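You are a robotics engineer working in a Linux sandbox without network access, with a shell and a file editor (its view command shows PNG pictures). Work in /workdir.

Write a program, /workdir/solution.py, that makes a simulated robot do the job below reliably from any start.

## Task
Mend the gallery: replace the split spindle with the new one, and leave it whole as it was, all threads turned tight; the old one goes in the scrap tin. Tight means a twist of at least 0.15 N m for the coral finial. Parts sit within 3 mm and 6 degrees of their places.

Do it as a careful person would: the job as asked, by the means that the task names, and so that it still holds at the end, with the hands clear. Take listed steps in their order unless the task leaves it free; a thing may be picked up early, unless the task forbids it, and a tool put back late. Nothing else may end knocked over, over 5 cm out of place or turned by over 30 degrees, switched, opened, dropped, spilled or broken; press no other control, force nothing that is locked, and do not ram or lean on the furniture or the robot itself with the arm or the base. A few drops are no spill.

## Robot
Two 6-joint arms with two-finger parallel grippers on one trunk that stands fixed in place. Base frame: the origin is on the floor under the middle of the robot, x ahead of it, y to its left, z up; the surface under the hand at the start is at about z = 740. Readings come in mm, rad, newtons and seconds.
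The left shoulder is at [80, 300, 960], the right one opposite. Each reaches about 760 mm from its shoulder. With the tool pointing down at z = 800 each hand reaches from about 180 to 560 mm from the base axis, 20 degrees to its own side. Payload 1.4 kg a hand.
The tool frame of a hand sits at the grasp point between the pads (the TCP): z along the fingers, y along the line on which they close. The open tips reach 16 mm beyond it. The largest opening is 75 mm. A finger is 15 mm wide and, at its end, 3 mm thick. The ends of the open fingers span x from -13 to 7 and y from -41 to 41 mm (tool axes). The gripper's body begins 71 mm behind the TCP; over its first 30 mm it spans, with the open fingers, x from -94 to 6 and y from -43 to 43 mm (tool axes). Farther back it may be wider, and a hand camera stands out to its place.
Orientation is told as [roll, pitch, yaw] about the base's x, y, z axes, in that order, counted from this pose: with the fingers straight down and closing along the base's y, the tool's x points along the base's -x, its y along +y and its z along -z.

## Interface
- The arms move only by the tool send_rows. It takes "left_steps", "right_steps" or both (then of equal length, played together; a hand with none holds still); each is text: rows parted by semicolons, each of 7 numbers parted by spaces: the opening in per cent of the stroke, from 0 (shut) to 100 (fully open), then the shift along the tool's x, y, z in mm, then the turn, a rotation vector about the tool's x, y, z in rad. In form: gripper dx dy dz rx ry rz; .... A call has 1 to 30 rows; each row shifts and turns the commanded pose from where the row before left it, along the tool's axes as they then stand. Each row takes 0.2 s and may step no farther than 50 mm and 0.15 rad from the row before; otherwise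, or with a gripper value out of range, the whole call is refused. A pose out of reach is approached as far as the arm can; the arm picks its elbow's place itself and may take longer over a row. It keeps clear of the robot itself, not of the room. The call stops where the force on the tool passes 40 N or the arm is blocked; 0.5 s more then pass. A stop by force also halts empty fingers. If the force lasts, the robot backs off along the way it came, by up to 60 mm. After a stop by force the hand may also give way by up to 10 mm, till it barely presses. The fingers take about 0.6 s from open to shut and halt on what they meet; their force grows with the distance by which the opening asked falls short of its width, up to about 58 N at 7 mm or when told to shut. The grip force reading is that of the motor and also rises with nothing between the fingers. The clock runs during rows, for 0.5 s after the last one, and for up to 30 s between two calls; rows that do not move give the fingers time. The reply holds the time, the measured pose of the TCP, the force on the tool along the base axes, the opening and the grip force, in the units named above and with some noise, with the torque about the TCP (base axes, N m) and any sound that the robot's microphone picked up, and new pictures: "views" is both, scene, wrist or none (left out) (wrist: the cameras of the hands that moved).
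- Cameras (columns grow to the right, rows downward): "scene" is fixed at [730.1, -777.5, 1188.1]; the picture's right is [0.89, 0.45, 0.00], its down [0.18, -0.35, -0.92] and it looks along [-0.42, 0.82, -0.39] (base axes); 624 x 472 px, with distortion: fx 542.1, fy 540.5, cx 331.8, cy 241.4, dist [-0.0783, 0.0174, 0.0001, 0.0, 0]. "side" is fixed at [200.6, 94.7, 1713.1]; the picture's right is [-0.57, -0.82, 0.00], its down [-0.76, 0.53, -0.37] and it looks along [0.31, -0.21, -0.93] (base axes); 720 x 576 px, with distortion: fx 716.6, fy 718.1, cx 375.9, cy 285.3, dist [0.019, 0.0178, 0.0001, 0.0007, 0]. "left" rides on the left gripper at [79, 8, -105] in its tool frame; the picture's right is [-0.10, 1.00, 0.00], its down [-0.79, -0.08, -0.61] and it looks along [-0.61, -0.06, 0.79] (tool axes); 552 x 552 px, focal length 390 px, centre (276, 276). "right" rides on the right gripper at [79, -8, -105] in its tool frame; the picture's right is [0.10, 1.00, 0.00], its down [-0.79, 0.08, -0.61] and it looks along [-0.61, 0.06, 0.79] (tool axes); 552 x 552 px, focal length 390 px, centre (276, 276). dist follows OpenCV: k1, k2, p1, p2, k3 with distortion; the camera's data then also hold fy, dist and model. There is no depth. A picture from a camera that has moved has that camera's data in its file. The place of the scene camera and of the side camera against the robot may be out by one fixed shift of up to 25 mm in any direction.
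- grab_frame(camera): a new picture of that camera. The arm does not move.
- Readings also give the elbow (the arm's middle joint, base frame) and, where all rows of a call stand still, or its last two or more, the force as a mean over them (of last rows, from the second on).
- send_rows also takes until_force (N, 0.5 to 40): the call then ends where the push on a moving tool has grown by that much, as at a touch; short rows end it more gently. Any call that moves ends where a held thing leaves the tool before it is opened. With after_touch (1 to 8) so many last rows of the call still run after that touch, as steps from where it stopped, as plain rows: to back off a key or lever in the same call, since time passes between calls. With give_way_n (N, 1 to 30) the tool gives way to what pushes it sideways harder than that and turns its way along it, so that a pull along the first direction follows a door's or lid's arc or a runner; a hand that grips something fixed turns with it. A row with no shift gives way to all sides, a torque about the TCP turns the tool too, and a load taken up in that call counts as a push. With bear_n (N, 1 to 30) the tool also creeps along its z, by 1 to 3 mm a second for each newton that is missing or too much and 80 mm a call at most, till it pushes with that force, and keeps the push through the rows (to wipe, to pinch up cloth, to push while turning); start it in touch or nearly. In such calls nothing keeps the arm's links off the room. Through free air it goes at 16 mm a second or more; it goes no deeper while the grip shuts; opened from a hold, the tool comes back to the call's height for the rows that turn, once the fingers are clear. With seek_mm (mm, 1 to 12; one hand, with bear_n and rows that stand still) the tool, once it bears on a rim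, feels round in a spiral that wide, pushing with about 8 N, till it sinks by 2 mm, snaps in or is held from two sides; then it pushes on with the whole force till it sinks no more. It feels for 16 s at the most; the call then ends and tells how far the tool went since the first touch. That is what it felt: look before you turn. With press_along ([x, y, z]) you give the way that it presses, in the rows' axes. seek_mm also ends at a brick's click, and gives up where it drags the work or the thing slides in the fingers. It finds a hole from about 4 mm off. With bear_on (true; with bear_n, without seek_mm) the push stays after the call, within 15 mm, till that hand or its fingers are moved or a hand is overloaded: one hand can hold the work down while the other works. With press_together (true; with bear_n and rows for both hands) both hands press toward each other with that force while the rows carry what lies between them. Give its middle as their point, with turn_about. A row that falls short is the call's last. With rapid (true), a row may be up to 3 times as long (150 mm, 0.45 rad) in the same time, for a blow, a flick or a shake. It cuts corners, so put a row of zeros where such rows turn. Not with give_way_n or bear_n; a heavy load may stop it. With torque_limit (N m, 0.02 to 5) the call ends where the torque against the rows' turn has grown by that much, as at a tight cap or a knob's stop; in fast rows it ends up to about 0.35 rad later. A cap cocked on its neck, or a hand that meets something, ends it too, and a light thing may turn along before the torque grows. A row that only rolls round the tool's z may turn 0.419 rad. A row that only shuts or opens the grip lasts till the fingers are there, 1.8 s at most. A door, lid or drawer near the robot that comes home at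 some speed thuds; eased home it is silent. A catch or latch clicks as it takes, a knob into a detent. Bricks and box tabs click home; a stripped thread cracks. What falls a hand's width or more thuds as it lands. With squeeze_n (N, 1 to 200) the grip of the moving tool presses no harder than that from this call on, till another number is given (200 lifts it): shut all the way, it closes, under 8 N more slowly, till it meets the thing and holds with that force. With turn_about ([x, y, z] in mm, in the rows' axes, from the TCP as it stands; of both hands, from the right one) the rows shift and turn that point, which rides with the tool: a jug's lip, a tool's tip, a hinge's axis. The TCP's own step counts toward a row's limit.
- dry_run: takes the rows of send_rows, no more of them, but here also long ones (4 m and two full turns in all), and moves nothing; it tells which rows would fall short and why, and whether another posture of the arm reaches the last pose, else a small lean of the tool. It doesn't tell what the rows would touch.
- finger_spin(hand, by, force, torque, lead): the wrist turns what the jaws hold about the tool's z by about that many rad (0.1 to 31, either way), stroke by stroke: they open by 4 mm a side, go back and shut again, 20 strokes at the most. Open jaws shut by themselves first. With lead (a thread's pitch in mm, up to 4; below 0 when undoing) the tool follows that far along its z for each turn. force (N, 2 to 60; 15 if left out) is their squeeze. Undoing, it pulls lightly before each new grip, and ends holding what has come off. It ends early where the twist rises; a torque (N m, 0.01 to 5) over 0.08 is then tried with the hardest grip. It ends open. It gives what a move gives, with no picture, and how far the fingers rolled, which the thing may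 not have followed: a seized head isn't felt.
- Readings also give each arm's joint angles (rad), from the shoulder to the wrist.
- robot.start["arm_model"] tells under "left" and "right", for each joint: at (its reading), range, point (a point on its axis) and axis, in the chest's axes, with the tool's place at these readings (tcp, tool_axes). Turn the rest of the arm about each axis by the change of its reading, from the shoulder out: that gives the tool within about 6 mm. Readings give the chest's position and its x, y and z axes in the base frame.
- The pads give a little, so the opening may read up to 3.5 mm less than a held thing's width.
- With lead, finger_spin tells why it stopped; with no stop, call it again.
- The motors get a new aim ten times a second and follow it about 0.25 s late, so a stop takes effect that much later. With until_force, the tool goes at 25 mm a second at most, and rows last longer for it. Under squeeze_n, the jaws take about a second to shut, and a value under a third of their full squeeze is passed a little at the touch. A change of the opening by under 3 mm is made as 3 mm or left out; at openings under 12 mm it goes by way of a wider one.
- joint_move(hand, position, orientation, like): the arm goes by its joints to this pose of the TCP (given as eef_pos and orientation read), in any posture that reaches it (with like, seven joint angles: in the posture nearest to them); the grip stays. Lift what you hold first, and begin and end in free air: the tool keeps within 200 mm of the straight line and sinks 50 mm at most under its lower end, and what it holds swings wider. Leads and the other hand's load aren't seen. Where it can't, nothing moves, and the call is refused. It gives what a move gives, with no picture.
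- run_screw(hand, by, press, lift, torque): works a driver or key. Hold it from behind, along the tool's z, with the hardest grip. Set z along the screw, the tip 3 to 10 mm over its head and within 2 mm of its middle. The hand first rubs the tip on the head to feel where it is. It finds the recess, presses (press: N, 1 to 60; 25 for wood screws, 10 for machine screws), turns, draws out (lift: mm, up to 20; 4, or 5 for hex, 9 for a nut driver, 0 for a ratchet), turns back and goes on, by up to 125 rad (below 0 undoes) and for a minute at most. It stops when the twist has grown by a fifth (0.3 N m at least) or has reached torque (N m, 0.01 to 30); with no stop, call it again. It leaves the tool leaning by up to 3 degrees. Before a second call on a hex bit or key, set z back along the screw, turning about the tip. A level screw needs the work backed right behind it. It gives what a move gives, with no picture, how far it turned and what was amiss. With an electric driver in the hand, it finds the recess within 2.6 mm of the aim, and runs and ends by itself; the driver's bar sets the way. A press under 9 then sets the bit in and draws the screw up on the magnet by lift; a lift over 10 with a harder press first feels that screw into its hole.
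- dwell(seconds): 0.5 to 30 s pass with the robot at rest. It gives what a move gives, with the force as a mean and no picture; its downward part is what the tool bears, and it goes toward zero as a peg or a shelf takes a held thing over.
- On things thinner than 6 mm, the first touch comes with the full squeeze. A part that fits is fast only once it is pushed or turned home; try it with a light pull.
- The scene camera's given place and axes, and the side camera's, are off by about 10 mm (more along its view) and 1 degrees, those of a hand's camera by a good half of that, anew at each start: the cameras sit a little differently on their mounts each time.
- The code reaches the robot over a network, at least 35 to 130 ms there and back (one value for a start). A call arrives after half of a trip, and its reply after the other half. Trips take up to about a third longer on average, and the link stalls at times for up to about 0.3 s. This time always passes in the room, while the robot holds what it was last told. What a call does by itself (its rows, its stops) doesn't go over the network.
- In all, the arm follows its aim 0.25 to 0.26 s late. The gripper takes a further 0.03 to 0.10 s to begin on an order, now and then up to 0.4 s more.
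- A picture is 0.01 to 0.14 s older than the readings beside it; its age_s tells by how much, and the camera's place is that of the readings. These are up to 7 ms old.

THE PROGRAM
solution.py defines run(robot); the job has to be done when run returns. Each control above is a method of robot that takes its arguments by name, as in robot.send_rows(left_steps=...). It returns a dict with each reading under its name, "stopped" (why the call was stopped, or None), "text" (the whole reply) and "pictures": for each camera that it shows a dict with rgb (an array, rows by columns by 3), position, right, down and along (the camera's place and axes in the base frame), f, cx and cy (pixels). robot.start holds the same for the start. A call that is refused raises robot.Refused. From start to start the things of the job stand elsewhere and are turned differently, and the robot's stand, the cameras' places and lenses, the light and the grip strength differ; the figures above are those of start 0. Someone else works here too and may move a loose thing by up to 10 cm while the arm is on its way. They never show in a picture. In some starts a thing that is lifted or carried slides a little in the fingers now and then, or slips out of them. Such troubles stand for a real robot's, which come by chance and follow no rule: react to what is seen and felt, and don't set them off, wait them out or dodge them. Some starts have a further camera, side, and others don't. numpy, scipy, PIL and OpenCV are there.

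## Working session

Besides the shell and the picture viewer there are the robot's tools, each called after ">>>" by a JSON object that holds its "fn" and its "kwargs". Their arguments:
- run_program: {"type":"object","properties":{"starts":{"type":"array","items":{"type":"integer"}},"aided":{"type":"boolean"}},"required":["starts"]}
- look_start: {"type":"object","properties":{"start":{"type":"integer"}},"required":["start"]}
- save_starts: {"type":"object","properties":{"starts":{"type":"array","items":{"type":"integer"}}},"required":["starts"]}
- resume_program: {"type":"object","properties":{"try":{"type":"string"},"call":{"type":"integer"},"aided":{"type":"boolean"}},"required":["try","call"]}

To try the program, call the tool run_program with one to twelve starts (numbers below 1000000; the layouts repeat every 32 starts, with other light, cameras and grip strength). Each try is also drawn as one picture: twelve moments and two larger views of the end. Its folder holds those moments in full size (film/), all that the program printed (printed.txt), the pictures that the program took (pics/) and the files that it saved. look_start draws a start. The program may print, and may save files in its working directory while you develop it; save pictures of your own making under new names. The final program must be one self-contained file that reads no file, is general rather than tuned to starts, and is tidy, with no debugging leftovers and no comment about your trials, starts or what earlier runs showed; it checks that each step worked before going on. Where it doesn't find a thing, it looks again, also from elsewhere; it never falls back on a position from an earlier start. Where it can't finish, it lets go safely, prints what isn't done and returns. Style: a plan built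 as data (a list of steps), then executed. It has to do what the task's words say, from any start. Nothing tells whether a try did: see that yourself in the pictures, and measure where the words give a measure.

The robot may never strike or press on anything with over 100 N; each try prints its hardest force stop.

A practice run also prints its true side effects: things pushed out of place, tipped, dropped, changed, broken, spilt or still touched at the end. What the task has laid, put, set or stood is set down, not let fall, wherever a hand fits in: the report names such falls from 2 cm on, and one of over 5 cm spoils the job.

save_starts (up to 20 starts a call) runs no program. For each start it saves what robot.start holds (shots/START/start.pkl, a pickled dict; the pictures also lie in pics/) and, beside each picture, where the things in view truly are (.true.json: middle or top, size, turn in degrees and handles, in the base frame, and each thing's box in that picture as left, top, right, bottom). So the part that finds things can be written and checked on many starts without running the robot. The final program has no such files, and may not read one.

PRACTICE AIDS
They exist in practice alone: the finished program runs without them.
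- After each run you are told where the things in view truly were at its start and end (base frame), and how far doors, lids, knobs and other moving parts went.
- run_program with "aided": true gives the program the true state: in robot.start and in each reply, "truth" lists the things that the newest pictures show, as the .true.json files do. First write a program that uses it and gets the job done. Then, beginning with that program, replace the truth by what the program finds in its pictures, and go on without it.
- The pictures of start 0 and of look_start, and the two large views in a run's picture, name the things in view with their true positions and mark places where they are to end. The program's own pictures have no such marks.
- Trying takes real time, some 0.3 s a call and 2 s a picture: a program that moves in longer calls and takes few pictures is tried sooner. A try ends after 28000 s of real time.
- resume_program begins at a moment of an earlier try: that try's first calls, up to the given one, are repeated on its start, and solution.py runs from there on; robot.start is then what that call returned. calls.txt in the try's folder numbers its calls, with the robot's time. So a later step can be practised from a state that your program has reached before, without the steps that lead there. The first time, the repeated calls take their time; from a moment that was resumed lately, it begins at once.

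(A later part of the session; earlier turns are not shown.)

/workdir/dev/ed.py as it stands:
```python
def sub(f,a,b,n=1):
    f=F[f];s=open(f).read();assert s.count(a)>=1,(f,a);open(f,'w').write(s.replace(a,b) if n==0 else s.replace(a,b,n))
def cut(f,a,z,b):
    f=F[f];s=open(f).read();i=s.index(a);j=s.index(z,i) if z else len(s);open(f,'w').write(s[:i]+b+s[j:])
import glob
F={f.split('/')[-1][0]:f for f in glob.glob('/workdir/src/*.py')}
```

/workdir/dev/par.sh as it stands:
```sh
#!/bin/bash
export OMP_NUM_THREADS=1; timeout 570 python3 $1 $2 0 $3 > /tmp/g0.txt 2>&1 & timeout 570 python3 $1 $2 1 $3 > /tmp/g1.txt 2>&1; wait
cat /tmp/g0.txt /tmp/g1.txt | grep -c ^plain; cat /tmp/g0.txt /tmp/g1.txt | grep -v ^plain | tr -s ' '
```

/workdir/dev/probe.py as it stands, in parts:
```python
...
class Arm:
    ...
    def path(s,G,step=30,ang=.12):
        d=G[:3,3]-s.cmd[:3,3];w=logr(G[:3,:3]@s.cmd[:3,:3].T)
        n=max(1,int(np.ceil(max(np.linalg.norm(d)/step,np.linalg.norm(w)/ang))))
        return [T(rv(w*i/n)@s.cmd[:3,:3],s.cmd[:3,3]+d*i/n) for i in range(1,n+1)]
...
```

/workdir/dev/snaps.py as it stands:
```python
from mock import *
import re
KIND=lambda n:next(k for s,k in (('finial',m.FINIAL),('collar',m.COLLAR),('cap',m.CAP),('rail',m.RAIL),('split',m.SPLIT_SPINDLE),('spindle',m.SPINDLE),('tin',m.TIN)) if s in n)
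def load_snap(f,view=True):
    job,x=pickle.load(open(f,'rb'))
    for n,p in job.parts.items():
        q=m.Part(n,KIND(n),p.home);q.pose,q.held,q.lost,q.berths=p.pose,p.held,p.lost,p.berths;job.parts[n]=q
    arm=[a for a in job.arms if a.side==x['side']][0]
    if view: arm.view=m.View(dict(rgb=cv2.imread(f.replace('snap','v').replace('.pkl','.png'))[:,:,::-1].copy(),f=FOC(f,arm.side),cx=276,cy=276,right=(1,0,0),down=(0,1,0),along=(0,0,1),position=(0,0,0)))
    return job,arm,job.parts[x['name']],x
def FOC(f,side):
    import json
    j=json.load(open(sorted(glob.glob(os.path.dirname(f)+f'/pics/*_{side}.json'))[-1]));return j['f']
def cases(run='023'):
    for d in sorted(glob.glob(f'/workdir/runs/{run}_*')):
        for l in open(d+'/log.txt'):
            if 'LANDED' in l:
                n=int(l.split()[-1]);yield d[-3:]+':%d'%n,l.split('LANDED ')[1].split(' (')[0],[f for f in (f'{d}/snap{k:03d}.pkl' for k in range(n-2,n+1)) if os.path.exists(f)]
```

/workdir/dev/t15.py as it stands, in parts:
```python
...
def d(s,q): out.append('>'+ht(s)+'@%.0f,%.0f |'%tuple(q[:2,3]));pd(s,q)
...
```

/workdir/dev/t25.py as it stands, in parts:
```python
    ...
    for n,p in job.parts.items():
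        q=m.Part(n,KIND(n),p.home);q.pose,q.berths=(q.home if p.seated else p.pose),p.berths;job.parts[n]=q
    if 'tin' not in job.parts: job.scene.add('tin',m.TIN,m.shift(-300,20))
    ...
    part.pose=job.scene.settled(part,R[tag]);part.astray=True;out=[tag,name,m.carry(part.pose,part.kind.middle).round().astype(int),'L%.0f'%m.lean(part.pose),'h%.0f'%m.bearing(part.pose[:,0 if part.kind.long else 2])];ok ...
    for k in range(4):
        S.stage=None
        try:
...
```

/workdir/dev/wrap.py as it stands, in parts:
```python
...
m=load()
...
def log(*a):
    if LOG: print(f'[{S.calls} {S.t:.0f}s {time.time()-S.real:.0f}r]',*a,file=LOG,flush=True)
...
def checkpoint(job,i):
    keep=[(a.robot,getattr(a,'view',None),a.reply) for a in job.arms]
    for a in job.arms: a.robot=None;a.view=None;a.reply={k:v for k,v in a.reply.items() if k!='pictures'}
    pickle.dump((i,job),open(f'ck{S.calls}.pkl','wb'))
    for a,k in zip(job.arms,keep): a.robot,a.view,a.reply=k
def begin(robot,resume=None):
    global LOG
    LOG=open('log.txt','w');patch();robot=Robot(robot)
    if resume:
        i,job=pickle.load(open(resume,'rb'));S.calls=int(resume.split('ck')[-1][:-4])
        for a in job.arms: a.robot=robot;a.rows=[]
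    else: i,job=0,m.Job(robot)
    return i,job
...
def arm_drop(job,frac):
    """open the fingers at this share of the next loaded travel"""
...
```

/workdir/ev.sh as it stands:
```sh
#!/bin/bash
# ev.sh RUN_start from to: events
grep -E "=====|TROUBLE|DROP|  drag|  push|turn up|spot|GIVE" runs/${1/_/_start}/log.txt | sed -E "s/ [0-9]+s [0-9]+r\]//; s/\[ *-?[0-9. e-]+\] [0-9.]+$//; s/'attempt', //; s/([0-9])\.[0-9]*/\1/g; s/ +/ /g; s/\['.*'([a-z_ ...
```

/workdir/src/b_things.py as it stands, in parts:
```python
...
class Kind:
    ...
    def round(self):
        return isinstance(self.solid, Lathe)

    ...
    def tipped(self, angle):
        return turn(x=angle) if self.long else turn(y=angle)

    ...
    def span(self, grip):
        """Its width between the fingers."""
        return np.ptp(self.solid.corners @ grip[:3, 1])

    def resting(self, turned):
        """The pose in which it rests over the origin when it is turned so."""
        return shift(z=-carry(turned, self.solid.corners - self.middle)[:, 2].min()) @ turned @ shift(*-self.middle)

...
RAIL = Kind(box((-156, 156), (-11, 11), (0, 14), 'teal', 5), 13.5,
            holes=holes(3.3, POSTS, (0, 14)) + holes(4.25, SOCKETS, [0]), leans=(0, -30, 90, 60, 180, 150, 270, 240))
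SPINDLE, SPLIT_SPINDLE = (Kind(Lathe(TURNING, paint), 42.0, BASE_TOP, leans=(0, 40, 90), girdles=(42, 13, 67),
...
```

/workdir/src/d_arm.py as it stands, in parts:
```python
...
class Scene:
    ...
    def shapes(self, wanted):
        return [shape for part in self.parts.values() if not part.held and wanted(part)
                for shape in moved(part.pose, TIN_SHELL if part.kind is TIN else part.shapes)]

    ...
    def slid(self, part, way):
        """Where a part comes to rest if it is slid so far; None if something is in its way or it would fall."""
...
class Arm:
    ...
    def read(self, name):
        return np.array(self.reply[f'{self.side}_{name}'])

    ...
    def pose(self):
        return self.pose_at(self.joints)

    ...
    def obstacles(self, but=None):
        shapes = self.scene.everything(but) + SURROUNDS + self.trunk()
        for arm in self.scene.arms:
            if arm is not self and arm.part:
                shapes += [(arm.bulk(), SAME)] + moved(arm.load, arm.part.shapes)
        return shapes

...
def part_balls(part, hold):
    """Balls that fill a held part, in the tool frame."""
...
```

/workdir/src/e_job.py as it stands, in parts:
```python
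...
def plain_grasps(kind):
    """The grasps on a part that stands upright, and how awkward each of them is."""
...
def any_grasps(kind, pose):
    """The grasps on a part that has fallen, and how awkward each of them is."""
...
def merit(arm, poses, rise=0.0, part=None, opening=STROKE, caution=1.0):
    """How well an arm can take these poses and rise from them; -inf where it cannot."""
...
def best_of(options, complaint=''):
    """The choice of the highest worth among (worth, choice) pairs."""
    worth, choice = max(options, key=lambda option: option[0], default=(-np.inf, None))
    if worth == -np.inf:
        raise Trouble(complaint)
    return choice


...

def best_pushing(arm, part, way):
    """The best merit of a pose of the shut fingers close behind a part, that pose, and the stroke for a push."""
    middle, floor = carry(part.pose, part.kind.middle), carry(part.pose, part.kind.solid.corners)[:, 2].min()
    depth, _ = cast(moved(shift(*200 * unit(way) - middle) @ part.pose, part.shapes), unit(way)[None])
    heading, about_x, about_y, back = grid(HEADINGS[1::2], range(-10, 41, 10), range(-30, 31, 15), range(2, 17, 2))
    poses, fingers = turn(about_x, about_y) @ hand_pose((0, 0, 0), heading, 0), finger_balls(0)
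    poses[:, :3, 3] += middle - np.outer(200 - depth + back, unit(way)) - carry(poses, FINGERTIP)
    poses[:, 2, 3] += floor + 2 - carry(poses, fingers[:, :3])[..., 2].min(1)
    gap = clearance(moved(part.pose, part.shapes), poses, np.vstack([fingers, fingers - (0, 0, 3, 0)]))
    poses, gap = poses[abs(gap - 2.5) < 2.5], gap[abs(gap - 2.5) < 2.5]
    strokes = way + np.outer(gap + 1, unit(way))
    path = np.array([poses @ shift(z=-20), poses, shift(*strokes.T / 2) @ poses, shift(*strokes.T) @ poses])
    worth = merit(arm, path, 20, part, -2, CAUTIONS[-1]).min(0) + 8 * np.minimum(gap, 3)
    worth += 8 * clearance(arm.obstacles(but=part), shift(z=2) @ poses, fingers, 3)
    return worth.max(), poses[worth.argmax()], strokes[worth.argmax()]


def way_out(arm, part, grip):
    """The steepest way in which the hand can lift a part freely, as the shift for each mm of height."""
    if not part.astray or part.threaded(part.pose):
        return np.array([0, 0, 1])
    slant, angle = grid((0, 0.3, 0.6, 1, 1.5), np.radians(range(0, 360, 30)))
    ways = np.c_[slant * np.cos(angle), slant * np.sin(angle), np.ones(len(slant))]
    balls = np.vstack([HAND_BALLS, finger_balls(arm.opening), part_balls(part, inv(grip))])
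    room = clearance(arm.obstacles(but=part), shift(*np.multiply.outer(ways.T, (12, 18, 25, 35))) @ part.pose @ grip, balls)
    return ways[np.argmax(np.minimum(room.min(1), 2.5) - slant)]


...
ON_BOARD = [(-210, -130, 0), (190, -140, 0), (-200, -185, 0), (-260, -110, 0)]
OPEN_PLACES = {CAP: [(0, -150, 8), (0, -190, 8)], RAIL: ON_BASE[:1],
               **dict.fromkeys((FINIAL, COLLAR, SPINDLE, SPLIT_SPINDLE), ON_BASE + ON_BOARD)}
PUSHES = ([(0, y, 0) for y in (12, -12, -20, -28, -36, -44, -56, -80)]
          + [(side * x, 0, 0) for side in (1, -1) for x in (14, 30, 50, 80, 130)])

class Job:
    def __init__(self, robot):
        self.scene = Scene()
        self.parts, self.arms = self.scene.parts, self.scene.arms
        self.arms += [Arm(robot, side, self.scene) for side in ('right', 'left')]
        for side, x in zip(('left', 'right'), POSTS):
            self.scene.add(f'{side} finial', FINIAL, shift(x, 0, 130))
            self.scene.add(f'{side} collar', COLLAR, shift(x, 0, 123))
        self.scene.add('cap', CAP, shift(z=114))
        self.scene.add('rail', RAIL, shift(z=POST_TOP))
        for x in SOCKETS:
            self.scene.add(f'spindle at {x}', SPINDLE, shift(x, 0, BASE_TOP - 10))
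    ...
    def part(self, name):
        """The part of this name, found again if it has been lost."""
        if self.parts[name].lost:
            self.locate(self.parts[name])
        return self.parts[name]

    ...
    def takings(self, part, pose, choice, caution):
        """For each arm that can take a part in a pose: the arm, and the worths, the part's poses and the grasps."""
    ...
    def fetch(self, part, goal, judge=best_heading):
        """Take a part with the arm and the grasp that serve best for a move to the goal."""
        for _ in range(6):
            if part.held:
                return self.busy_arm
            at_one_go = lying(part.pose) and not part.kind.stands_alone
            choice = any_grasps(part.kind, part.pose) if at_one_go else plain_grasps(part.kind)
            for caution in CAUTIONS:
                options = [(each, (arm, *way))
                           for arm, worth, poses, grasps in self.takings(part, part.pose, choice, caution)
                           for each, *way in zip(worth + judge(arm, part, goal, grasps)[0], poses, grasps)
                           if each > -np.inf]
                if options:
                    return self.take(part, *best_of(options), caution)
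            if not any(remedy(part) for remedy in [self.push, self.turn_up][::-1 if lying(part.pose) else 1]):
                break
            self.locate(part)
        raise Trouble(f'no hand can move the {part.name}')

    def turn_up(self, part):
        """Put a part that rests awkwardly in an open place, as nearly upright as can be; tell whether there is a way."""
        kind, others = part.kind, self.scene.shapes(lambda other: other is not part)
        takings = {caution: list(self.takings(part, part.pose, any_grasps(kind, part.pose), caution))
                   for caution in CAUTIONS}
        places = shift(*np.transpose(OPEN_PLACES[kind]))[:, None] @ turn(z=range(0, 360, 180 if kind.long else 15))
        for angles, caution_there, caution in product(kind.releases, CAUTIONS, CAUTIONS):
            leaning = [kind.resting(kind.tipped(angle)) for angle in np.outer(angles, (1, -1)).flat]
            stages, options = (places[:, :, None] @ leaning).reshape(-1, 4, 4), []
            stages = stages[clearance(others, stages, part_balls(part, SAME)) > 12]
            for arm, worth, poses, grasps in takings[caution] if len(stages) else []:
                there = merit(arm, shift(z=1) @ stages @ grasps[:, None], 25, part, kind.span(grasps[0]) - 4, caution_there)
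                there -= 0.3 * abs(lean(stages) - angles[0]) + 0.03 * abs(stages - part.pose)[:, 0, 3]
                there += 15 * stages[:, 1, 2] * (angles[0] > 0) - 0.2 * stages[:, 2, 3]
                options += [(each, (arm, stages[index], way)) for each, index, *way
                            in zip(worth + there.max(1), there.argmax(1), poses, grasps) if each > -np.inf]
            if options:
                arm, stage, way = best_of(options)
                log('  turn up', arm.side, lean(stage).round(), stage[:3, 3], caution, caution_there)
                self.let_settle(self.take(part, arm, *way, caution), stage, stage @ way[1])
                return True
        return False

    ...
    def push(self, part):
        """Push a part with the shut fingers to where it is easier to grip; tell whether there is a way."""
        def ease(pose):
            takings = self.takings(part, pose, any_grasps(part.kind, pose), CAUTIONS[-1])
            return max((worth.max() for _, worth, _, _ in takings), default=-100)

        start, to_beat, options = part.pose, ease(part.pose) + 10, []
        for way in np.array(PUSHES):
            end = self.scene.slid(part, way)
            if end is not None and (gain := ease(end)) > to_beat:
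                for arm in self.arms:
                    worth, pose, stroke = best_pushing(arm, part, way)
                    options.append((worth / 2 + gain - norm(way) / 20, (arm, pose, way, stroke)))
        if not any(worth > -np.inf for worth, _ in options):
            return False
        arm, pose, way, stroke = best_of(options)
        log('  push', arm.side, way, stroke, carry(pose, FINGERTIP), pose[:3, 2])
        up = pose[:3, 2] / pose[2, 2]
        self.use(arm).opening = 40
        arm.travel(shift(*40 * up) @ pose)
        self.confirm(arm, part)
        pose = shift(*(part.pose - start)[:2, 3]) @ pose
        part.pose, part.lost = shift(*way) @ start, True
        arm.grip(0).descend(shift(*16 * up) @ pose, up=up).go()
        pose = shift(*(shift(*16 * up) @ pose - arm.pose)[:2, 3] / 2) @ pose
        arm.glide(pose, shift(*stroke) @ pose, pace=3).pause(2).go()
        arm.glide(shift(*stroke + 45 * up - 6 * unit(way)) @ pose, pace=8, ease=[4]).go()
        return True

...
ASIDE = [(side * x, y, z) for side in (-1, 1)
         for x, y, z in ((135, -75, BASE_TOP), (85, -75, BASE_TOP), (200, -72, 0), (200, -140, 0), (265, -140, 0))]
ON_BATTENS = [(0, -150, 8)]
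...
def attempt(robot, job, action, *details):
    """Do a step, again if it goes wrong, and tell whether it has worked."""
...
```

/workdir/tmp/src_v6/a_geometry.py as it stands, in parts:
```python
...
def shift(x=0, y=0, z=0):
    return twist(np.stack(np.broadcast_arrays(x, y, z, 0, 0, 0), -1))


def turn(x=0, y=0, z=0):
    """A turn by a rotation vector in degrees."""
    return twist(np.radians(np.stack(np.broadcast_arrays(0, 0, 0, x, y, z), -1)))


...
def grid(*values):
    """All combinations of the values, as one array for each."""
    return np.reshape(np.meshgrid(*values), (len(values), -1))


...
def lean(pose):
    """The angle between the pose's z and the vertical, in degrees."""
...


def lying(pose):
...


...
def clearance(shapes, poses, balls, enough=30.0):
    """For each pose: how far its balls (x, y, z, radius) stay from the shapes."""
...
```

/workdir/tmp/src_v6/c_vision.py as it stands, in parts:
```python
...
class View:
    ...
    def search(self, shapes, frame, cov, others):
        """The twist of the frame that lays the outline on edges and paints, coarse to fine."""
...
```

```bash
cd /workdir/dev; python3 - <<'E'
s=open('t25.py').read()
s=s.replace("    for k in range(4):\n","""    if len(sys.argv)>3:
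        for way in np.array(m.PUSHES):
            end=job.scene.slid(part,way)
            if end is not None: print(way[:2],'%.0f'%max((w.max() for _,w,_,_ in job.takings(part,end,m.any_grasps(part.kind,end),.55)),default=-100),['%.0f'%m.best_pushing(a,part,way)[0] for a in job.arms],end='; ')
        print([(p.name,p.pose[:2,3].round()) for p in job.parts.values() if not p.seated])
    for k in range(4):
""")
open('t25.py','w').write(s)
E
./par.sh t25.py 14,16,19,9 v
```

```text
0
[ 0 12] -100 ['67', '-inf']; [ 0 -12] -100 ['55', '-inf']; [ 0 -20] -100 ['55', '-inf']; [ 0 -28] -100 ['55', '-inf']; [ 0 -36] -100 ['-inf', '-inf']; [ 0 -44] -100 ['-inf', '-inf']; [ 0 -56] -100 ['-inf', '-inf']; [ 0 -80] 9 ['-inf', '-inf']; [14 0] -100 ['-inf', '-inf']; [-14 0] -100 ['40', '-inf']; [('right finial', array([199., -73.])), ('right collar', array([176., -33.])), ('new spindle', array([265., -19.])), ('tin', array([-300., 20.]))]
BAD 14:290 right collar [176 -33 3] L0 h0 12s
[ 0 -12] -100 ['-inf', '-inf']; [ 0 -20] 7 ['-inf', '-inf']; [ 0 -28] 13 ['-inf', '-inf']; [ 0 -36] 13 ['-inf', '-inf']; [ 0 -44] 15 ['-inf', '-inf']; [ 0 -56] 14 ['-inf', '-inf']; [ 0 -80] 7 ['-inf', '-inf']; [14 0] -100 ['78', '72']; [30 0] -100 ['76', '69']; [50 0] -100 ['74', '64']; [-14 0] -100 ['75', '68']; [-30 0] -100 ['75', '68']; [-50 0] -100 ['75', '68']; [-80 0] -100 ['75', '68']; [-130 0] -100 ['75', '68']; [('right finial', array([200., -75.])), ('right collar', array([ 140., -100.])), ('new spindle', array([265., -20.])), ('tin', array([-300., 20.]))]
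BAD 16:291 right collar [ 140 -100 3] L0 h0 23s
[ 0 12] -0 ['86', '87']; [ 0 -12] 17 ['87', '87']; [14 0] 10 ['87', '86']; [30 0] 10 ['87', '86']; [50 0] 10 ['87', '86']; [80 0] 8 ['87', '86']; [130 0] 2 ['86', '86']; [-14 0] 11 ['75', '65']; [-30 0] 10 ['75', '65']; [-50 0] 8 ['75', '65']; [-80 0] 7 ['75', '65']; [-130 0] 4 ['75', '65']; [('left finial', array([-202., -74.])), ('left collar', array([-266., -141.])), ('right finial', array([199., -74.])), ('right collar', array([-199., -143.])), ('cap', array([ 2., -151.])), ('rail', array([ -5., -68.])), ('new spindle', array([265., -20.])), ('tin', array([-300., 20.]))]
BAD 9:295 rail [ -5 -68 47] L180 h0 37s
[ 0 -12] -100 ['-inf', '-inf']; [ 0 -20] 3 ['-inf', '-inf']; [ 0 -28] 14 ['-inf', '-inf']; [ 0 -36] 14 ['-inf', '-inf']; [ 0 -44] 14 ['-inf', '-inf']; [ 0 -56] 13 ['-inf', '-inf']; [ 0 -80] 10 ['-inf', '-inf']; [14 0] -100 ['82', '78']; [30 0] -100 ['82', '78']; [50 0] -100 ['82', '76']; [80 0] -100 ['82', '70']; [130 0] -100 ['67', '70']; [-14 0] -100 ['83', '83']; [-30 0] -100 ['83', '77']; [-50 0] -100 ['70', '73']; [-80 0] -100 ['58', '-inf']; [-130 0] -100 ['-inf', '-inf']; [('left finial', array([-88., -73.])), ('left collar', array([-60., -98.])), ('right finial', array([ 198., -144.])), ('right collar', array([243., -96.])), ('new spindle', array([266., -20.])), ('tin', array([-300., 20.]))]
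BAD 19:292 left collar [-60 -98 3] L0 h0 26s
```

```bash
cd /workdir; for s in 288 289 291 292 294 301; do ./ev.sh 024_$s 8 9 20 | grep -v ===== | tr '\n' ';'; echo; done; cat > /tmp/e1.py <<'E'
from ed import *
sub('e',"""            takings = self.takings(part, pose, any_grasps(part.kind, pose), CAUTIONS[-1])
            return max((worth.max() for _, worth, _, _ in takings), default=-100)
""","""            choice = any_grasps(part.kind, pose) if lying(pose) or part.kind.long else plain_grasps(part.kind)
            return max((worth.max() + 30 * caution for caution in CAUTIONS
                        for _, worth, _, _ in self.takings(part, pose, choice, caution)), default=-100)
""")
sub('e',"range(-10, 41, 10), range(-30, 31, 15), range(2, 17, 2))","range(-10, 41, 10), range(-40, 41, 16), range(2, 17, 2))")
sub('e',"RAIL: ON_BASE[:1],","RAIL: [ON_BASE[0], (0, -76, BASE_TOP), (0, -198, 8)],")
sub('b',"leans=(0, -30, 90, 60, 180, 150, 270, 240))","leans=(0, -30, 90, 60, 180, 150, 270, 240),\n            releases=((0, 15, 30, 42), (90, 70, 110, 116), (180,)))")
E
cd dev; PYTHONPATH=. python3 /tmp/e1.py; ./par.sh t25.py 8,9,14,15,16,18,19,20,11
```

```text
309 DROP rail row 10 of 17 at [ -7 -122 61 ];320 spot rail [-11 -86 47 ] 0 ;
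308 DROP rail row 7 of 17 at [ 13 -91 105];319 spot rail [ 13 -51 47 ] 0 ;
204 DROP rail row 8 of 17 at [ 18 -98 90];215 spot rail [ 18 -72 47 ] 0 ;
451 DROP rail row 5 of 18 at [ 5 -54 156];462 spot rail [ -0 -33 47 ] 0 ;473 TROUBLE the fingers have missed the rail fetch.take;483 spot rail [ -2 -50 47 ] 0 ;
289 DROP rail row 6 of 17 at [-19 -66 124];300 spot rail [-13 -42 47 ] 8e-07 ;

0
BAD 8:295 rail [ -5 -54 47] L180 h0 take r180/0/-8 c0.55 @[0 0 3] UP180.0 r180/0/-0 [ 0. -76.]; take r180/-0/0 c1.0 @[0 0 3] UP180.0 r180/0/-0 [ 0. -76.]; take r180/-0/0 c1.0 @[0 0 3] UP180.0 r180/0/-0 [ 0. -76.]; take r180/-0/0 c1.0 @[0 0 3] UP180.0 r180/0/-0 [ 0. -76.]; 26s
BAD 14:290 right collar [176 -33 3] L0 h0 2s
ok 16:291 right collar [ 140 -100 3] L0 h0 r st5 z[0.1 0.3] DRAG[50 0] take r90/15/0 c1.0 @[ 0 0 12] 12s
BAD 18:292 left collar [-165 -50 3] L0 h0 2s
BAD 20:289 right finial [180 -20 12] L80 h70 7s
BAD 9:295 rail [ -5 -68 47] L180 h0 take l-0/10/8 c1.0 @[-150 0 3] UP180.0 l-0/10/0 [ 0. -76.]; take r180/-0/0 c1.0 @[0 0 3] UP180.0 r180/0/-0 [ 0. -76.]; take r180/-0/0 c1.0 @[0 0 3] UP180.0 r180/0/-0 [ 0. -76.]; take r180/-0/0 c1.0 @[0 0 3] UP180.0 r180/0/-0 [ 0. -76.]; 30s
BAD 11:311 new spindle [ -64 -111 8] L90 h10 r st5 z[0.1 0.5] DRAG[-130 0] take l10/40/0 c1.0 @[-4 0 40] UP90.0 l90/40/0 [-260. -150.]; take l90/-0/0 c1.0 @[ 0 0 42] UP90.0 l90/-0/0 [-260. -150.]; take l90/-0/0 c1.0 @[ 0 0 42] UP90.0 l90/-0/0 [-260. -150.]; 110s
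BAD 15:290 right collar [180 0 3] L0 h0 2s
BAD 19:292 left collar [-60 -98 3] L0 h0 10s
```

```bash
cd /workdir; cat > /tmp/e1.py <<'E'
from ed import *
sub('b',"(90, 70, 110, 116), (180,)))","(90, 70, 110, 116)))")
sub('e',"0.03 * abs(stages - part.pose)[:, 0, 3]","0.1 * abs(stages - part.home)[:, 0, 3]")
sub('e',"(200, -72, 0), (200, -140, 0)","(250, -72, 0), (195, -150, 0)")
E
cd dev; PYTHONPATH=. python3 /tmp/e1.py; sed -i "s/q.pose,q.berths=(q.home if p.seated else p.pose),p.berths/q.pose,q.berths=(q.home if p.seated else m.shift(50*np.sign(p.pose[0,3])*(abs(abs(p.pose[:2,3])-(200,72)).max()<9))@p.pose),p.berths/" t25.py; ./par.sh t25.py 14,15,18,20,11; export OMP_NUM_THREADS=1; (python3 t15.py "[0,23,2,19,8,13]" 99 > /tmp/a.txt &  python3 t15.py "[3,6,7,1,4]" 99 > /tmp/b.txt; wait); cat /tmp/a.txt /tmp/b.txt | cut -c1-290
```

```text
0
ok 14:290 right collar [176 -33 3] L0 h0 take r165/45/0 c0.55 @[-2 0 13] 0s
BAD 18:292 left collar [-165 -50 3] L0 h0 2s
BAD 20:289 right finial [180 -20 12] L80 h70 9s
ok 11:311 new spindle [ -64 -111 8] L90 h10 r st5 z[0.1 0.5] DRAG[-130 0] take r-170/20/0 c1.0 @[-4 0 42] UP90.0 r135/20/0 [-172. -213.]; take l135/-30/-15 c0.55 @[-5 0 72] 94s
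BAD 15:290 right collar [180 0 3] L0 h0 4s
0 (508, -160, -90) sim 910 pics 196 cpu 42 Tr 25 0..180 rightf:r -180/25/0.1 >75/25/0.5@250,-75 | rightc:r 90/15/0.4 >75/14/0.4@264,-143 | Tr 40 62..182 leftfi:r -178/40/0.2 >135/40/0.6@-247,-73 | leftco:r 120/35/0.5 >135/34/0.5@-192,-151 | cap:r -180/10/0.2 >-180/10/0.5@2,-152 | rail:r -1
23 (508, -210, -90) sim 894 pics 195 cpu 38 Tr 25 -6..174 rightf:r 174/25/0.1 >60/25/0.5@250,-75 | rightc:r 90/15/0.4 >60/14/0.5@264,-143 | Tr 30 51..183 leftfi:r -177/30/0.1 >135/30/0.6@-247,-73 | leftco:r 120/30/0.5 >135/29/0.5@-192,-151 | cap:r -180/0/0.2 >-180/0/0.5@1,-152 | rail:r -18
2 (458, -160, -90) sim 835 pics 184 cpu 41 Tr 25 -12..192 rightf:r -167/25/0.2 >75/25/0.3@250,-75 | rightc:r 90/10/0.5 >60/9/0.3@264,-143 | Tr 30 53..197 leftfi:r -163/30/0.2 >135/30/0.6@-247,-73 | leftco:r 120/25/0.4 >150/24/0.5@-192,-151 | cap:r -180/0/0.4 >-180/0/0.4@2,-152 | rail:r -18
19 (458, -210, -90) sim 825 pics 181 cpu 41 Tr 25 -19..185 rightf:r -175/25/0.2 >60/25/0.4@249,-75 | rightc:r 90/10/0.5 >60/9/0.4@264,-143 | Tr 30 36..204 leftfi:r -156/30/0.2 >135/30/0.6@-247,-73 | leftco:r 120/20/0.4 >135/19/0.5@-192,-151 | cap:r -180/0/0.4 >-180/0/0.3@1,-152 | rail:r -1
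8 (458, -110, -90) sim 847 pics 183 cpu 33 Tr 25 -5..199 rightf:r -160/25/0.2 >75/25/0.3@250,-75 | rightc:r 90/10/0.5 >75/9/0.3@264,-143 | Tl 30 -22..134 leftfi:l 134/30/0.2 >15/30/0.4@-251,-74 | leftco:l 60/25/0.5 >-15/25/0.4@-197,-152 | cap:r -180/5/0.3 >-180/5/0.5@2,-152 | rail:r -180/5
13 (458, -60, -90) sim 835 pics 182 cpu 29 Tr 25 2..206 rightf:r -153/25/0.1 >60/24/0.3@251,-75 | rightc:r 105/10/0.5 >90/9/0.3@265,-143 | Tl 20 -29..151 leftfi:l 151/20/0.1 >75/20/0.4@-251,-75 | leftco:l 60/10/0.3 >60/9/0.4@-197,-152 | cap:r -180/10/0.2 >-180/10/0.5@2,-151 | rail:r -180/1
3 (408, -10, -90) sim 870 pics 196 cpu 42 Tr 25 11..215 rightf:r -144/25/0.2 >120/25/0.3@87,-77 | rightc:r 120/5/0.5 >165/5/0.2@197,-152 | Tl 5 -38..166 leftfi:l 166/5/0.3 >90/4/0.4@-251,-75 | leftco:l 60/10/0.5 >15/9/0.2@-197,-152 | cap:l -0/15/0.3 >-0/15/0.5@-3,-151 | rail:l -0/25/0.5 >-
6 (408, -60, -90) sim 819 pics 176 cpu 37 Tr 25 4..208 rightf:r -151/25/0.2 >60/25/0.4@87,-77 | rightc:r 105/10/0.6 >30/9/0.1@264,-143 | Tl 10 -44..160 leftfi:l 160/10/0.3 >90/9/0.4@-251,-75 | leftco:l 60/10/0.5 >15/9/0.3@-197,-152 | cap:r -180/10/0.4 >-180/10/0.4@2,-151 | rail:r -180/10/0
7 (408, -110, -90) sim 935 pics 202 cpu 45 Tr 5 -4..200 rightf:r -159/5/0.4 >165/5/0.4@-193,-150 | rightc:r 105/10/0.7 >30/9/0.2@264,-143 | Tl 15 -50..154 leftfi:l 154/15/0.1 >60/15/0.4@-252,-74 | leftco:l 45/10/0.3 >30/9/0.3@-267,-142 | cap:r -180/0/0.4 >-180/-0/0.4@2,-152 | rail:r -180/0
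1 (402, 175, -45) sim 881 pics 196 cpu 40 Tl 30 -54..90 rightf:l 90/30/0.1 >-0/30/0.5@192,-149 | rightc:l 15/30/0.5 >75/29/0.5@132,-74 | Tl 0 -63..141 leftfi:l 141/-0/0.4 >-45/-0/0.4@-87,-75 | leftco:l 45/-0/0.5 >-45/-1/0.4@83,-74 | cap:l -0/5/0.6 >-0/4/0.5@-3,-149 | rail:l -0/5/0.6 >-0/4/
4 (437, 140, -45) sim 1021 pics 217 cpu 36 Tl 45 -44..76 rightf:l 77/45/0.2 >-0/45/0.5@192,-148 | rightc:l 15/40/0.5 >45/39/0.6@133,-74 | Tl 0 -69..135 leftfi:l 135/-0/0.4 >-45/0/0.4@-137,-75 | leftco:l 30/-0/0.5 >-90/-0/0.4@-87,-75 | cap:l -0/10/0.5 >-0/9/0.6@-3,-149 | rail:l -0/10/0.5 >-
```

```bash
cd /workdir; sed -i 's/(250, -72, 0)/(240, -70, 0)/' src/e_job.py; cd dev; ./par.sh t24.py collar,finial | grep -v "^ok" | cut -c1-200; cat /tmp/g0.txt /tmp/g1.txt | grep -c ^ok
```

```text
48
BAD 256:43 right finial [ 143 -151 17] L180 h-52 take r-165/-30/0 c1.0 @[ 0 0 22] UP95.0 r45/55/0 [ 98. -78.]; take r45/40/0 c1.0 @[ 0 0 22] UP80.0 r90/40/0 [110. -83.]; take r90/30/0 c1.0 @[ 0 0 22] 
BAD 269:48 right collar [175 -40 3] L180 h17 7s
BAD 269:73 left finial [-222 -104 17] L180 h117 take l135/-30/-0 c1.0 @[ 0 0 22] UP95.0 l105/55/0 [-106. -82.]; take l105/40/0 c1.0 @[ 0 0 22] UP80.0 l90/40/0 [-110. -83.]; take l90/40/0 c1.0 @[ 0 0 2
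BAD 262:30 right collar [167 -28 3] L0 h-117 3s
BAD 262:53 left finial [-214 -149 15] L137 h-134 take l35/8/-10 c1.0 @[ 2 0 18] UP95.0 l-30/-35/0 [-95. -74.]; take r150/50/0 c1.0 @[ 0 0 22] UP80.0 r120/50/0 [-102. -80.]; take r120/40/0 c1.0 @[ 0 0 
BAD 263:52 right collar [258 137 5] L96 h-78 6s
BAD 264:24 right finial [ 294 -159 15] L137 h71 take r75/-7/-4 c1.0 @[ 0 0 22] up[0.2 0.3] UP80.0 r45/50/0 [ 98. -78.]; take l45/60/0 c1.0 @[ 0 0 22] UP80.0 l60/60/0 [102. -80.]; take l60/60/0 c1.0 @[
20
```

```bash
cd /workdir/dev; ./par.sh t24.py cap,rail,spindle | grep -v "^ok" | cut -c1-200; cat /tmp/g0.txt /tmp/g1.txt | grep -c ^ok
```

```text
8
BAD 263:110 cap [ -1 -152 19] L89 h5 take l5/40/-7 c1.0 @[-60 -3 4] UP120.0 l-0/40/-30 [ 0. -194.]; r st5 z[ 0.1 -0.2] DRAG[ 0 12] 15s
BAD 279:132 new spindle [ 22 124 -5] L89 h21 52s
Traceback (most recent call last):
 File "/workdir/dev/t24.py", line 35, in <module>
 else: job.fetch(part,part.home)
 ~~~~~~~~~^^^^^^^^^^^^^^^^
 File "/workdir/src/e_job.py", line 432, in fetch
 if not any(remedy(part) for remedy in [self.push, self.turn_up][::-1 if lying(part.pose) else 1]):
 ~~~^^^^^^^^^^^^^^^^^^^^^^^^^^^^^^^^^^^^^^^^^^^^^^^^^^^^^^^^^^^^^^^^^^^^^^^^^^^^^^^^^^^^^^^
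 File "/workdir/src/e_job.py", line 432, in <genexpr>
 if not any(remedy(part) for remedy in [self.push, self.turn_up][::-1 if lying(part.pose) else 1]):
 ~~~~~~^^^^^^
 File "/workdir/src/e_job.py", line 483, in push
 worth, pose, stroke = best_pushing(arm, part, way)
 ~~~~~~~~~~~~^^^^^^^^^^^^^^^^
 File "/workdir/src/e_job.py", line 117, in best_pushing
 return worth.max(), poses[worth.argmax()], strokes[worth.argmax()]
 ~~~~~~~~~^^
ValueError: zero-size array to reduction operation maximum which has no identity
20
```

```bash
cd /workdir; cat > /tmp/e1.py <<'E'
from ed import *
cut('e',"PUSHES = ","\n\n\nclass Job","""PUSHES = {(0, -1, 0): (80, 56, 44, 36, 28, 20, 12), (0, 1, 0): (12,),
          **dict.fromkeys([(1, 0, 0), (-1, 0, 0)], (130, 80, 50, 30, 14))}""")
cut('e',"        for way in np.array(PUSHES):","        if not any(worth > -np.inf","""        for direction, lengths in PUSHES.items():
            gain = -np.inf
            for way in np.outer(lengths, direction):
                end = self.scene.slid(part, way)
                if end is not None and (gain := max(ease(end), gain - 20)) > to_beat:
                    options += [(worth / 2 + gain - norm(way) / 20, (arm, way, *each))
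                                for arm in self.arms for worth, *each in pushings(arm, part, way)]
""")
sub('e',"arm, pose, way, stroke = best_of(options)","arm, way, pose, stroke = best_of(options)")
sub('e','''def best_pushing(arm, part, way):
    """The best merit of a pose of the shut fingers close behind a part, that pose, and the stroke for a push."""''','''def pushings(arm, part, way):
    """The poses of the shut fingers close behind a part: of each the merit, the pose and the stroke of a push."""''')
sub('e',"grid(HEADINGS[1::2], range(-10, 41, 10), range(-40, 41, 16), range(2, 17, 2))","grid(range(-45, 226, 15), range(0, 46, 9), range(-40, 41, 10), range(2, 17, 2))")
sub('e',"""    poses, gap = poses[abs(gap - 2.5) < 2.5], gap[abs(gap - 2.5) < 2.5]
""","""    room = clearance(arm.obstacles(but=part), shift(z=2) @ poses, fingers, 3) + np.minimum(gap, 3)
    room[(abs(gap - 2.5) > 2.5) | (clearance(arm.obstacles(), poses, HAND_BALLS) < 1)] = -np.inf
    poses, gap, room = (each[np.argsort(lean(poses @ DOWN) / 100 - room)[:600]] for each in (poses, gap, room))
""")
cut('e',"    worth = merit(arm, path, 20, part, -2","\n\n\ndef way_out","""    return zip(merit(arm, path, 20, part, -2, CAUTIONS[-1]).min(0) + 8 * room, poses, strokes)""")
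cut('e',"    def turn_up(self","            if options:\n                arm, stage, way",'''    def stages(self, part, angles):
        """The poses at these leans in which a part can be let go in the open, and those in which it then rests."""
        kind, others = part.kind, self.scene.shapes(lambda other: other is not part)
        places = shift(*np.transpose(OPEN_PLACES[kind]))[:, None] @ turn(z=range(0, 360, 180 if kind.long else 15))
        pairs = [[kind.resting(kind.tipped(side * each)) for each in (angle, angles[0])]
                 for angle in angles for side in (1, -1)]
        poses = (places[:, :, None, None] @ pairs).reshape(-1, 2, 4, 4)
        return poses[clearance(others, poses[:, 0], part_balls(part, SAME)) > 12].swapaxes(0, 1)

    def prospects(self, part, poses):
        """How well a round part that lies in each of these poses could be stood up."""
        kind, best = part.kind, np.full(len(poses), -80.0)
        grasps, awkward = any_grasps(kind, SAME)
        goals = self.stages(part, kind.releases[0])[0] if kind.stands_alone else part.home @ turn(z=range(0, 360, 15))
        for arm in self.arms:
            there = merit(arm, shift(z=1) @ goals @ grasps[:, None], 25, part, kind.width - 4, 0.7)
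            for grasp, worth in zip(grasps, there.max(1, initial=-np.inf) - awkward):
                if worth > -np.inf:
                    here = merit(arm, poses @ turn(z=(0, 180))[:, None] @ grasp, 25, part, kind.width + 10, 0.7)
                    best = np.maximum(best, here.max(0) + worth)
        return best

    def turn_up(self, part):
        """Put a part that rests awkwardly in an open place, as nearly upright as can be; tell whether there is a way."""
        kind = part.kind
        takings = {caution: list(self.takings(part, part.pose, any_grasps(kind, part.pose), caution))
                   for caution in CAUTIONS}
        for angles, caution_there, caution in product(kind.releases, CAUTIONS, CAUTIONS):
            (stages, rests), options = self.stages(part, angles), []
            if not (len(stages) and takings[caution]):
                continue
            liking = self.prospects(part, rests) / 2 if kind.round and angles[0] else 0
            liking -= 0.3 * abs(lean(stages) - angles[0]) + abs(stages - part.pose)[:, :3, 3] @ (0.03, 0, 0.1)
            for arm, worth, poses, grasps in takings[caution]:
                there = liking + merit(arm, shift(z=1) @ stages @ grasps[:, None], 25, part,
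                                       kind.span(grasps[0]) - 4, caution_there)
                options += [(each, (arm, stages[index], way)) for each, index, *way
                            in zip(worth + there.max(1), there.argmax(1), poses, grasps) if each > -np.inf]
''')
E
cd dev; PYTHONPATH=. python3 /tmp/e1.py; ./par.sh t24.py 256:43,269:48,269:73,262:30,262:53,264:24,263:110 | cut -c1-300;  ./par.sh t25.py 14,15,18,20,11,2,3,19
```

```text
0
ok 256:43 right finial [ 143 -151 17] L180 h-52 take r-165/-30/0 c1.0 @[ 0 0 22] UP95.0 r60/55/0 [ -8. -81.]; take r60/40/0 c1.0 @[ 0 0 22] UP80.0 r135/40/0 [-188. -197.]; take l135/-30/0 c1.0 @[ 0 0 22] UP0.0 l60/50/0 [-110. -66.]; take r120/30/0 c1.0 @[ 0 0 22] 86s
ok 262:53 left finial [-214 -149 15] L137 h-134 take l35/8/-10 c1.0 @[ 2 0 18] UP95.0 l165/-35/0 [-276. -106.]; take r165/40/0 c1.0 @[ 0 0 22] UP9.0 r-150/-31/0 [ -2. -67.]; take l90/20/0 c1.0 @[ 0 0 22] 29s
ok 264:24 right finial [ 294 -159 15] L137 h71 take r64/-17/7 c1.0 @[ 0 0 22] up[0.2 0.3] UP80.0 r150/40/0 [-246. -118.]; take l150/-30/0 c1.0 @[ 0 0 22] UP9.0 l135/41/0 [-258. -112.]; take r150/25/0 c1.0 @[ 0 0 22] 32s
ok 269:73 left finial [-222 -104 17] L180 h117 take l135/-30/-0 c1.0 @[ 0 0 22] UP95.0 l105/55/0 [-106. -82.]; take r105/40/0 c1.0 @[ 0 0 22] UP80.0 r150/40/0 [-196. -138.]; take l150/-30/0 c1.0 @[ 0 0 22] 73s
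BAD 262:30 right collar [167 -28 3] L0 h-117 30s
BAD 263:110 cap [ -1 -152 19] L89 h5 take l5/40/-7 c1.0 @[-60 -3 4] UP120.0 l-0/40/-30 [ 0. -194.]; r st5 z[0. 0.] DRAG[ 0 12] 12s
BAD 269:48 right collar [175 -40 3] L180 h17 r st6 z[-0.5 0.4] DRAG[ 0 -56] 84s
0
ok 2:307 cap [ 0 -116 8] L24 h0 l st4 z[0.5 0.4] DRAG[ 0 -12] take r180/-0/0 c1.0 @[0 0 7] 36s
ok 14:290 right collar [176 -33 3] L0 h0 take r165/45/0 c0.55 @[-2 0 13] 0s
BAD 18:292 left collar [-165 -50 3] L0 h0 12s
BAD 20:289 right finial [180 -20 12] L80 h70 30s
ok 3:311 cap [ -5 -60 44] L0 h0 r st5 z[0. 0.6] DRAG[ 0 -20] take r-0/-0/8 c1.0 @[0 0 7] 56s
ok 11:311 new spindle [ -64 -111 8] L90 h10 r st6 z[0.3 0.4] DRAG[-130 0] take r-170/20/0 c1.0 @[-4 0 42] UP90.0 r150/20/0 [-165. -205.]; take l150/-30/0 c1.0 @[ 0 0 67] 120s
BAD 15:290 right collar [180 0 3] L0 h0 r st5 z[-0.2 0. ] DRAG[ 0 -12] 51s
BAD 19:292 left collar [-60 -98 3] L0 h0 32s
```

```bash
cd /workdir; cat > dev/drops3.py <<'E'
import sys,re
sys.path.insert(0,'/workdir/dev')
from wrap import *
@guard
def run(robot):
    i,job=begin(robot);robot=job.arms[0].robot
    n=int(re.search(r'start(\d+)',os.getcwd()).group(1));rng=np.random.default_rng(3000+n)
    bars=[('take_off','cap')]*3+[('take_off','rail'),('put_on','rail'),('put_on','cap')]
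    small=[('put_on','left collar'),('screw_on','left finial'),('put_on','right collar'),('screw_on','right finial')]
    chosen={bars[n%6],small[rng.integers(4)]}
    for k,(a,*d) in enumerate(m.PLAN):
        S.drop=None
        if (a,*d[:1]) in chosen: arm_drop(job,rng.uniform(.3,.7) if a=='take_off' else rng.uniform(.3,.95))
        checkpoint(job,k);log('=====',k,a,d[:1])
        if not m.attempt(robot,job,a,*d):
            log('GIVE UP');print('GAVE UP at',k)
            for st in m.WAY_OUT: m.attempt(robot,job,*st)
            break
    log('===== end')
E
cp dev/drops3.py solution.py; cd dev; export OMP_NUM_THREADS=1; (python3 t15.py "[0,23,2,19,8,13]" 0 > /tmp/a.txt &  python3 t15.py "[3,6,7,1,4]" 0 > /tmp/b.txt; wait); cat /tmp/a.txt /tmp/b.txt | cut -c1-200
```

```text
0 (508, -160, -90) sim 908 pics 196 cpu 34
23 (508, -210, -90) sim 895 pics 195 cpu 34
2 (458, -160, -90) sim 832 pics 183 cpu 38
19 (458, -210, -90) sim 819 pics 179 cpu 31
8 (458, -110, -90) sim 843 pics 183 cpu 32
13 (458, -60, -90) sim 835 pics 182 cpu 27
3 (408, -10, -90) sim 875 pics 198 cpu 30
6 (408, -60, -90) sim 819 pics 176 cpu 32
7 (408, -110, -90) sim 942 pics 203 cpu 36
1 (402, 175, -45) sim 891 pics 198 cpu 41
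4 (437, 140, -45) sim 1021 pics 217 cpu 29
```

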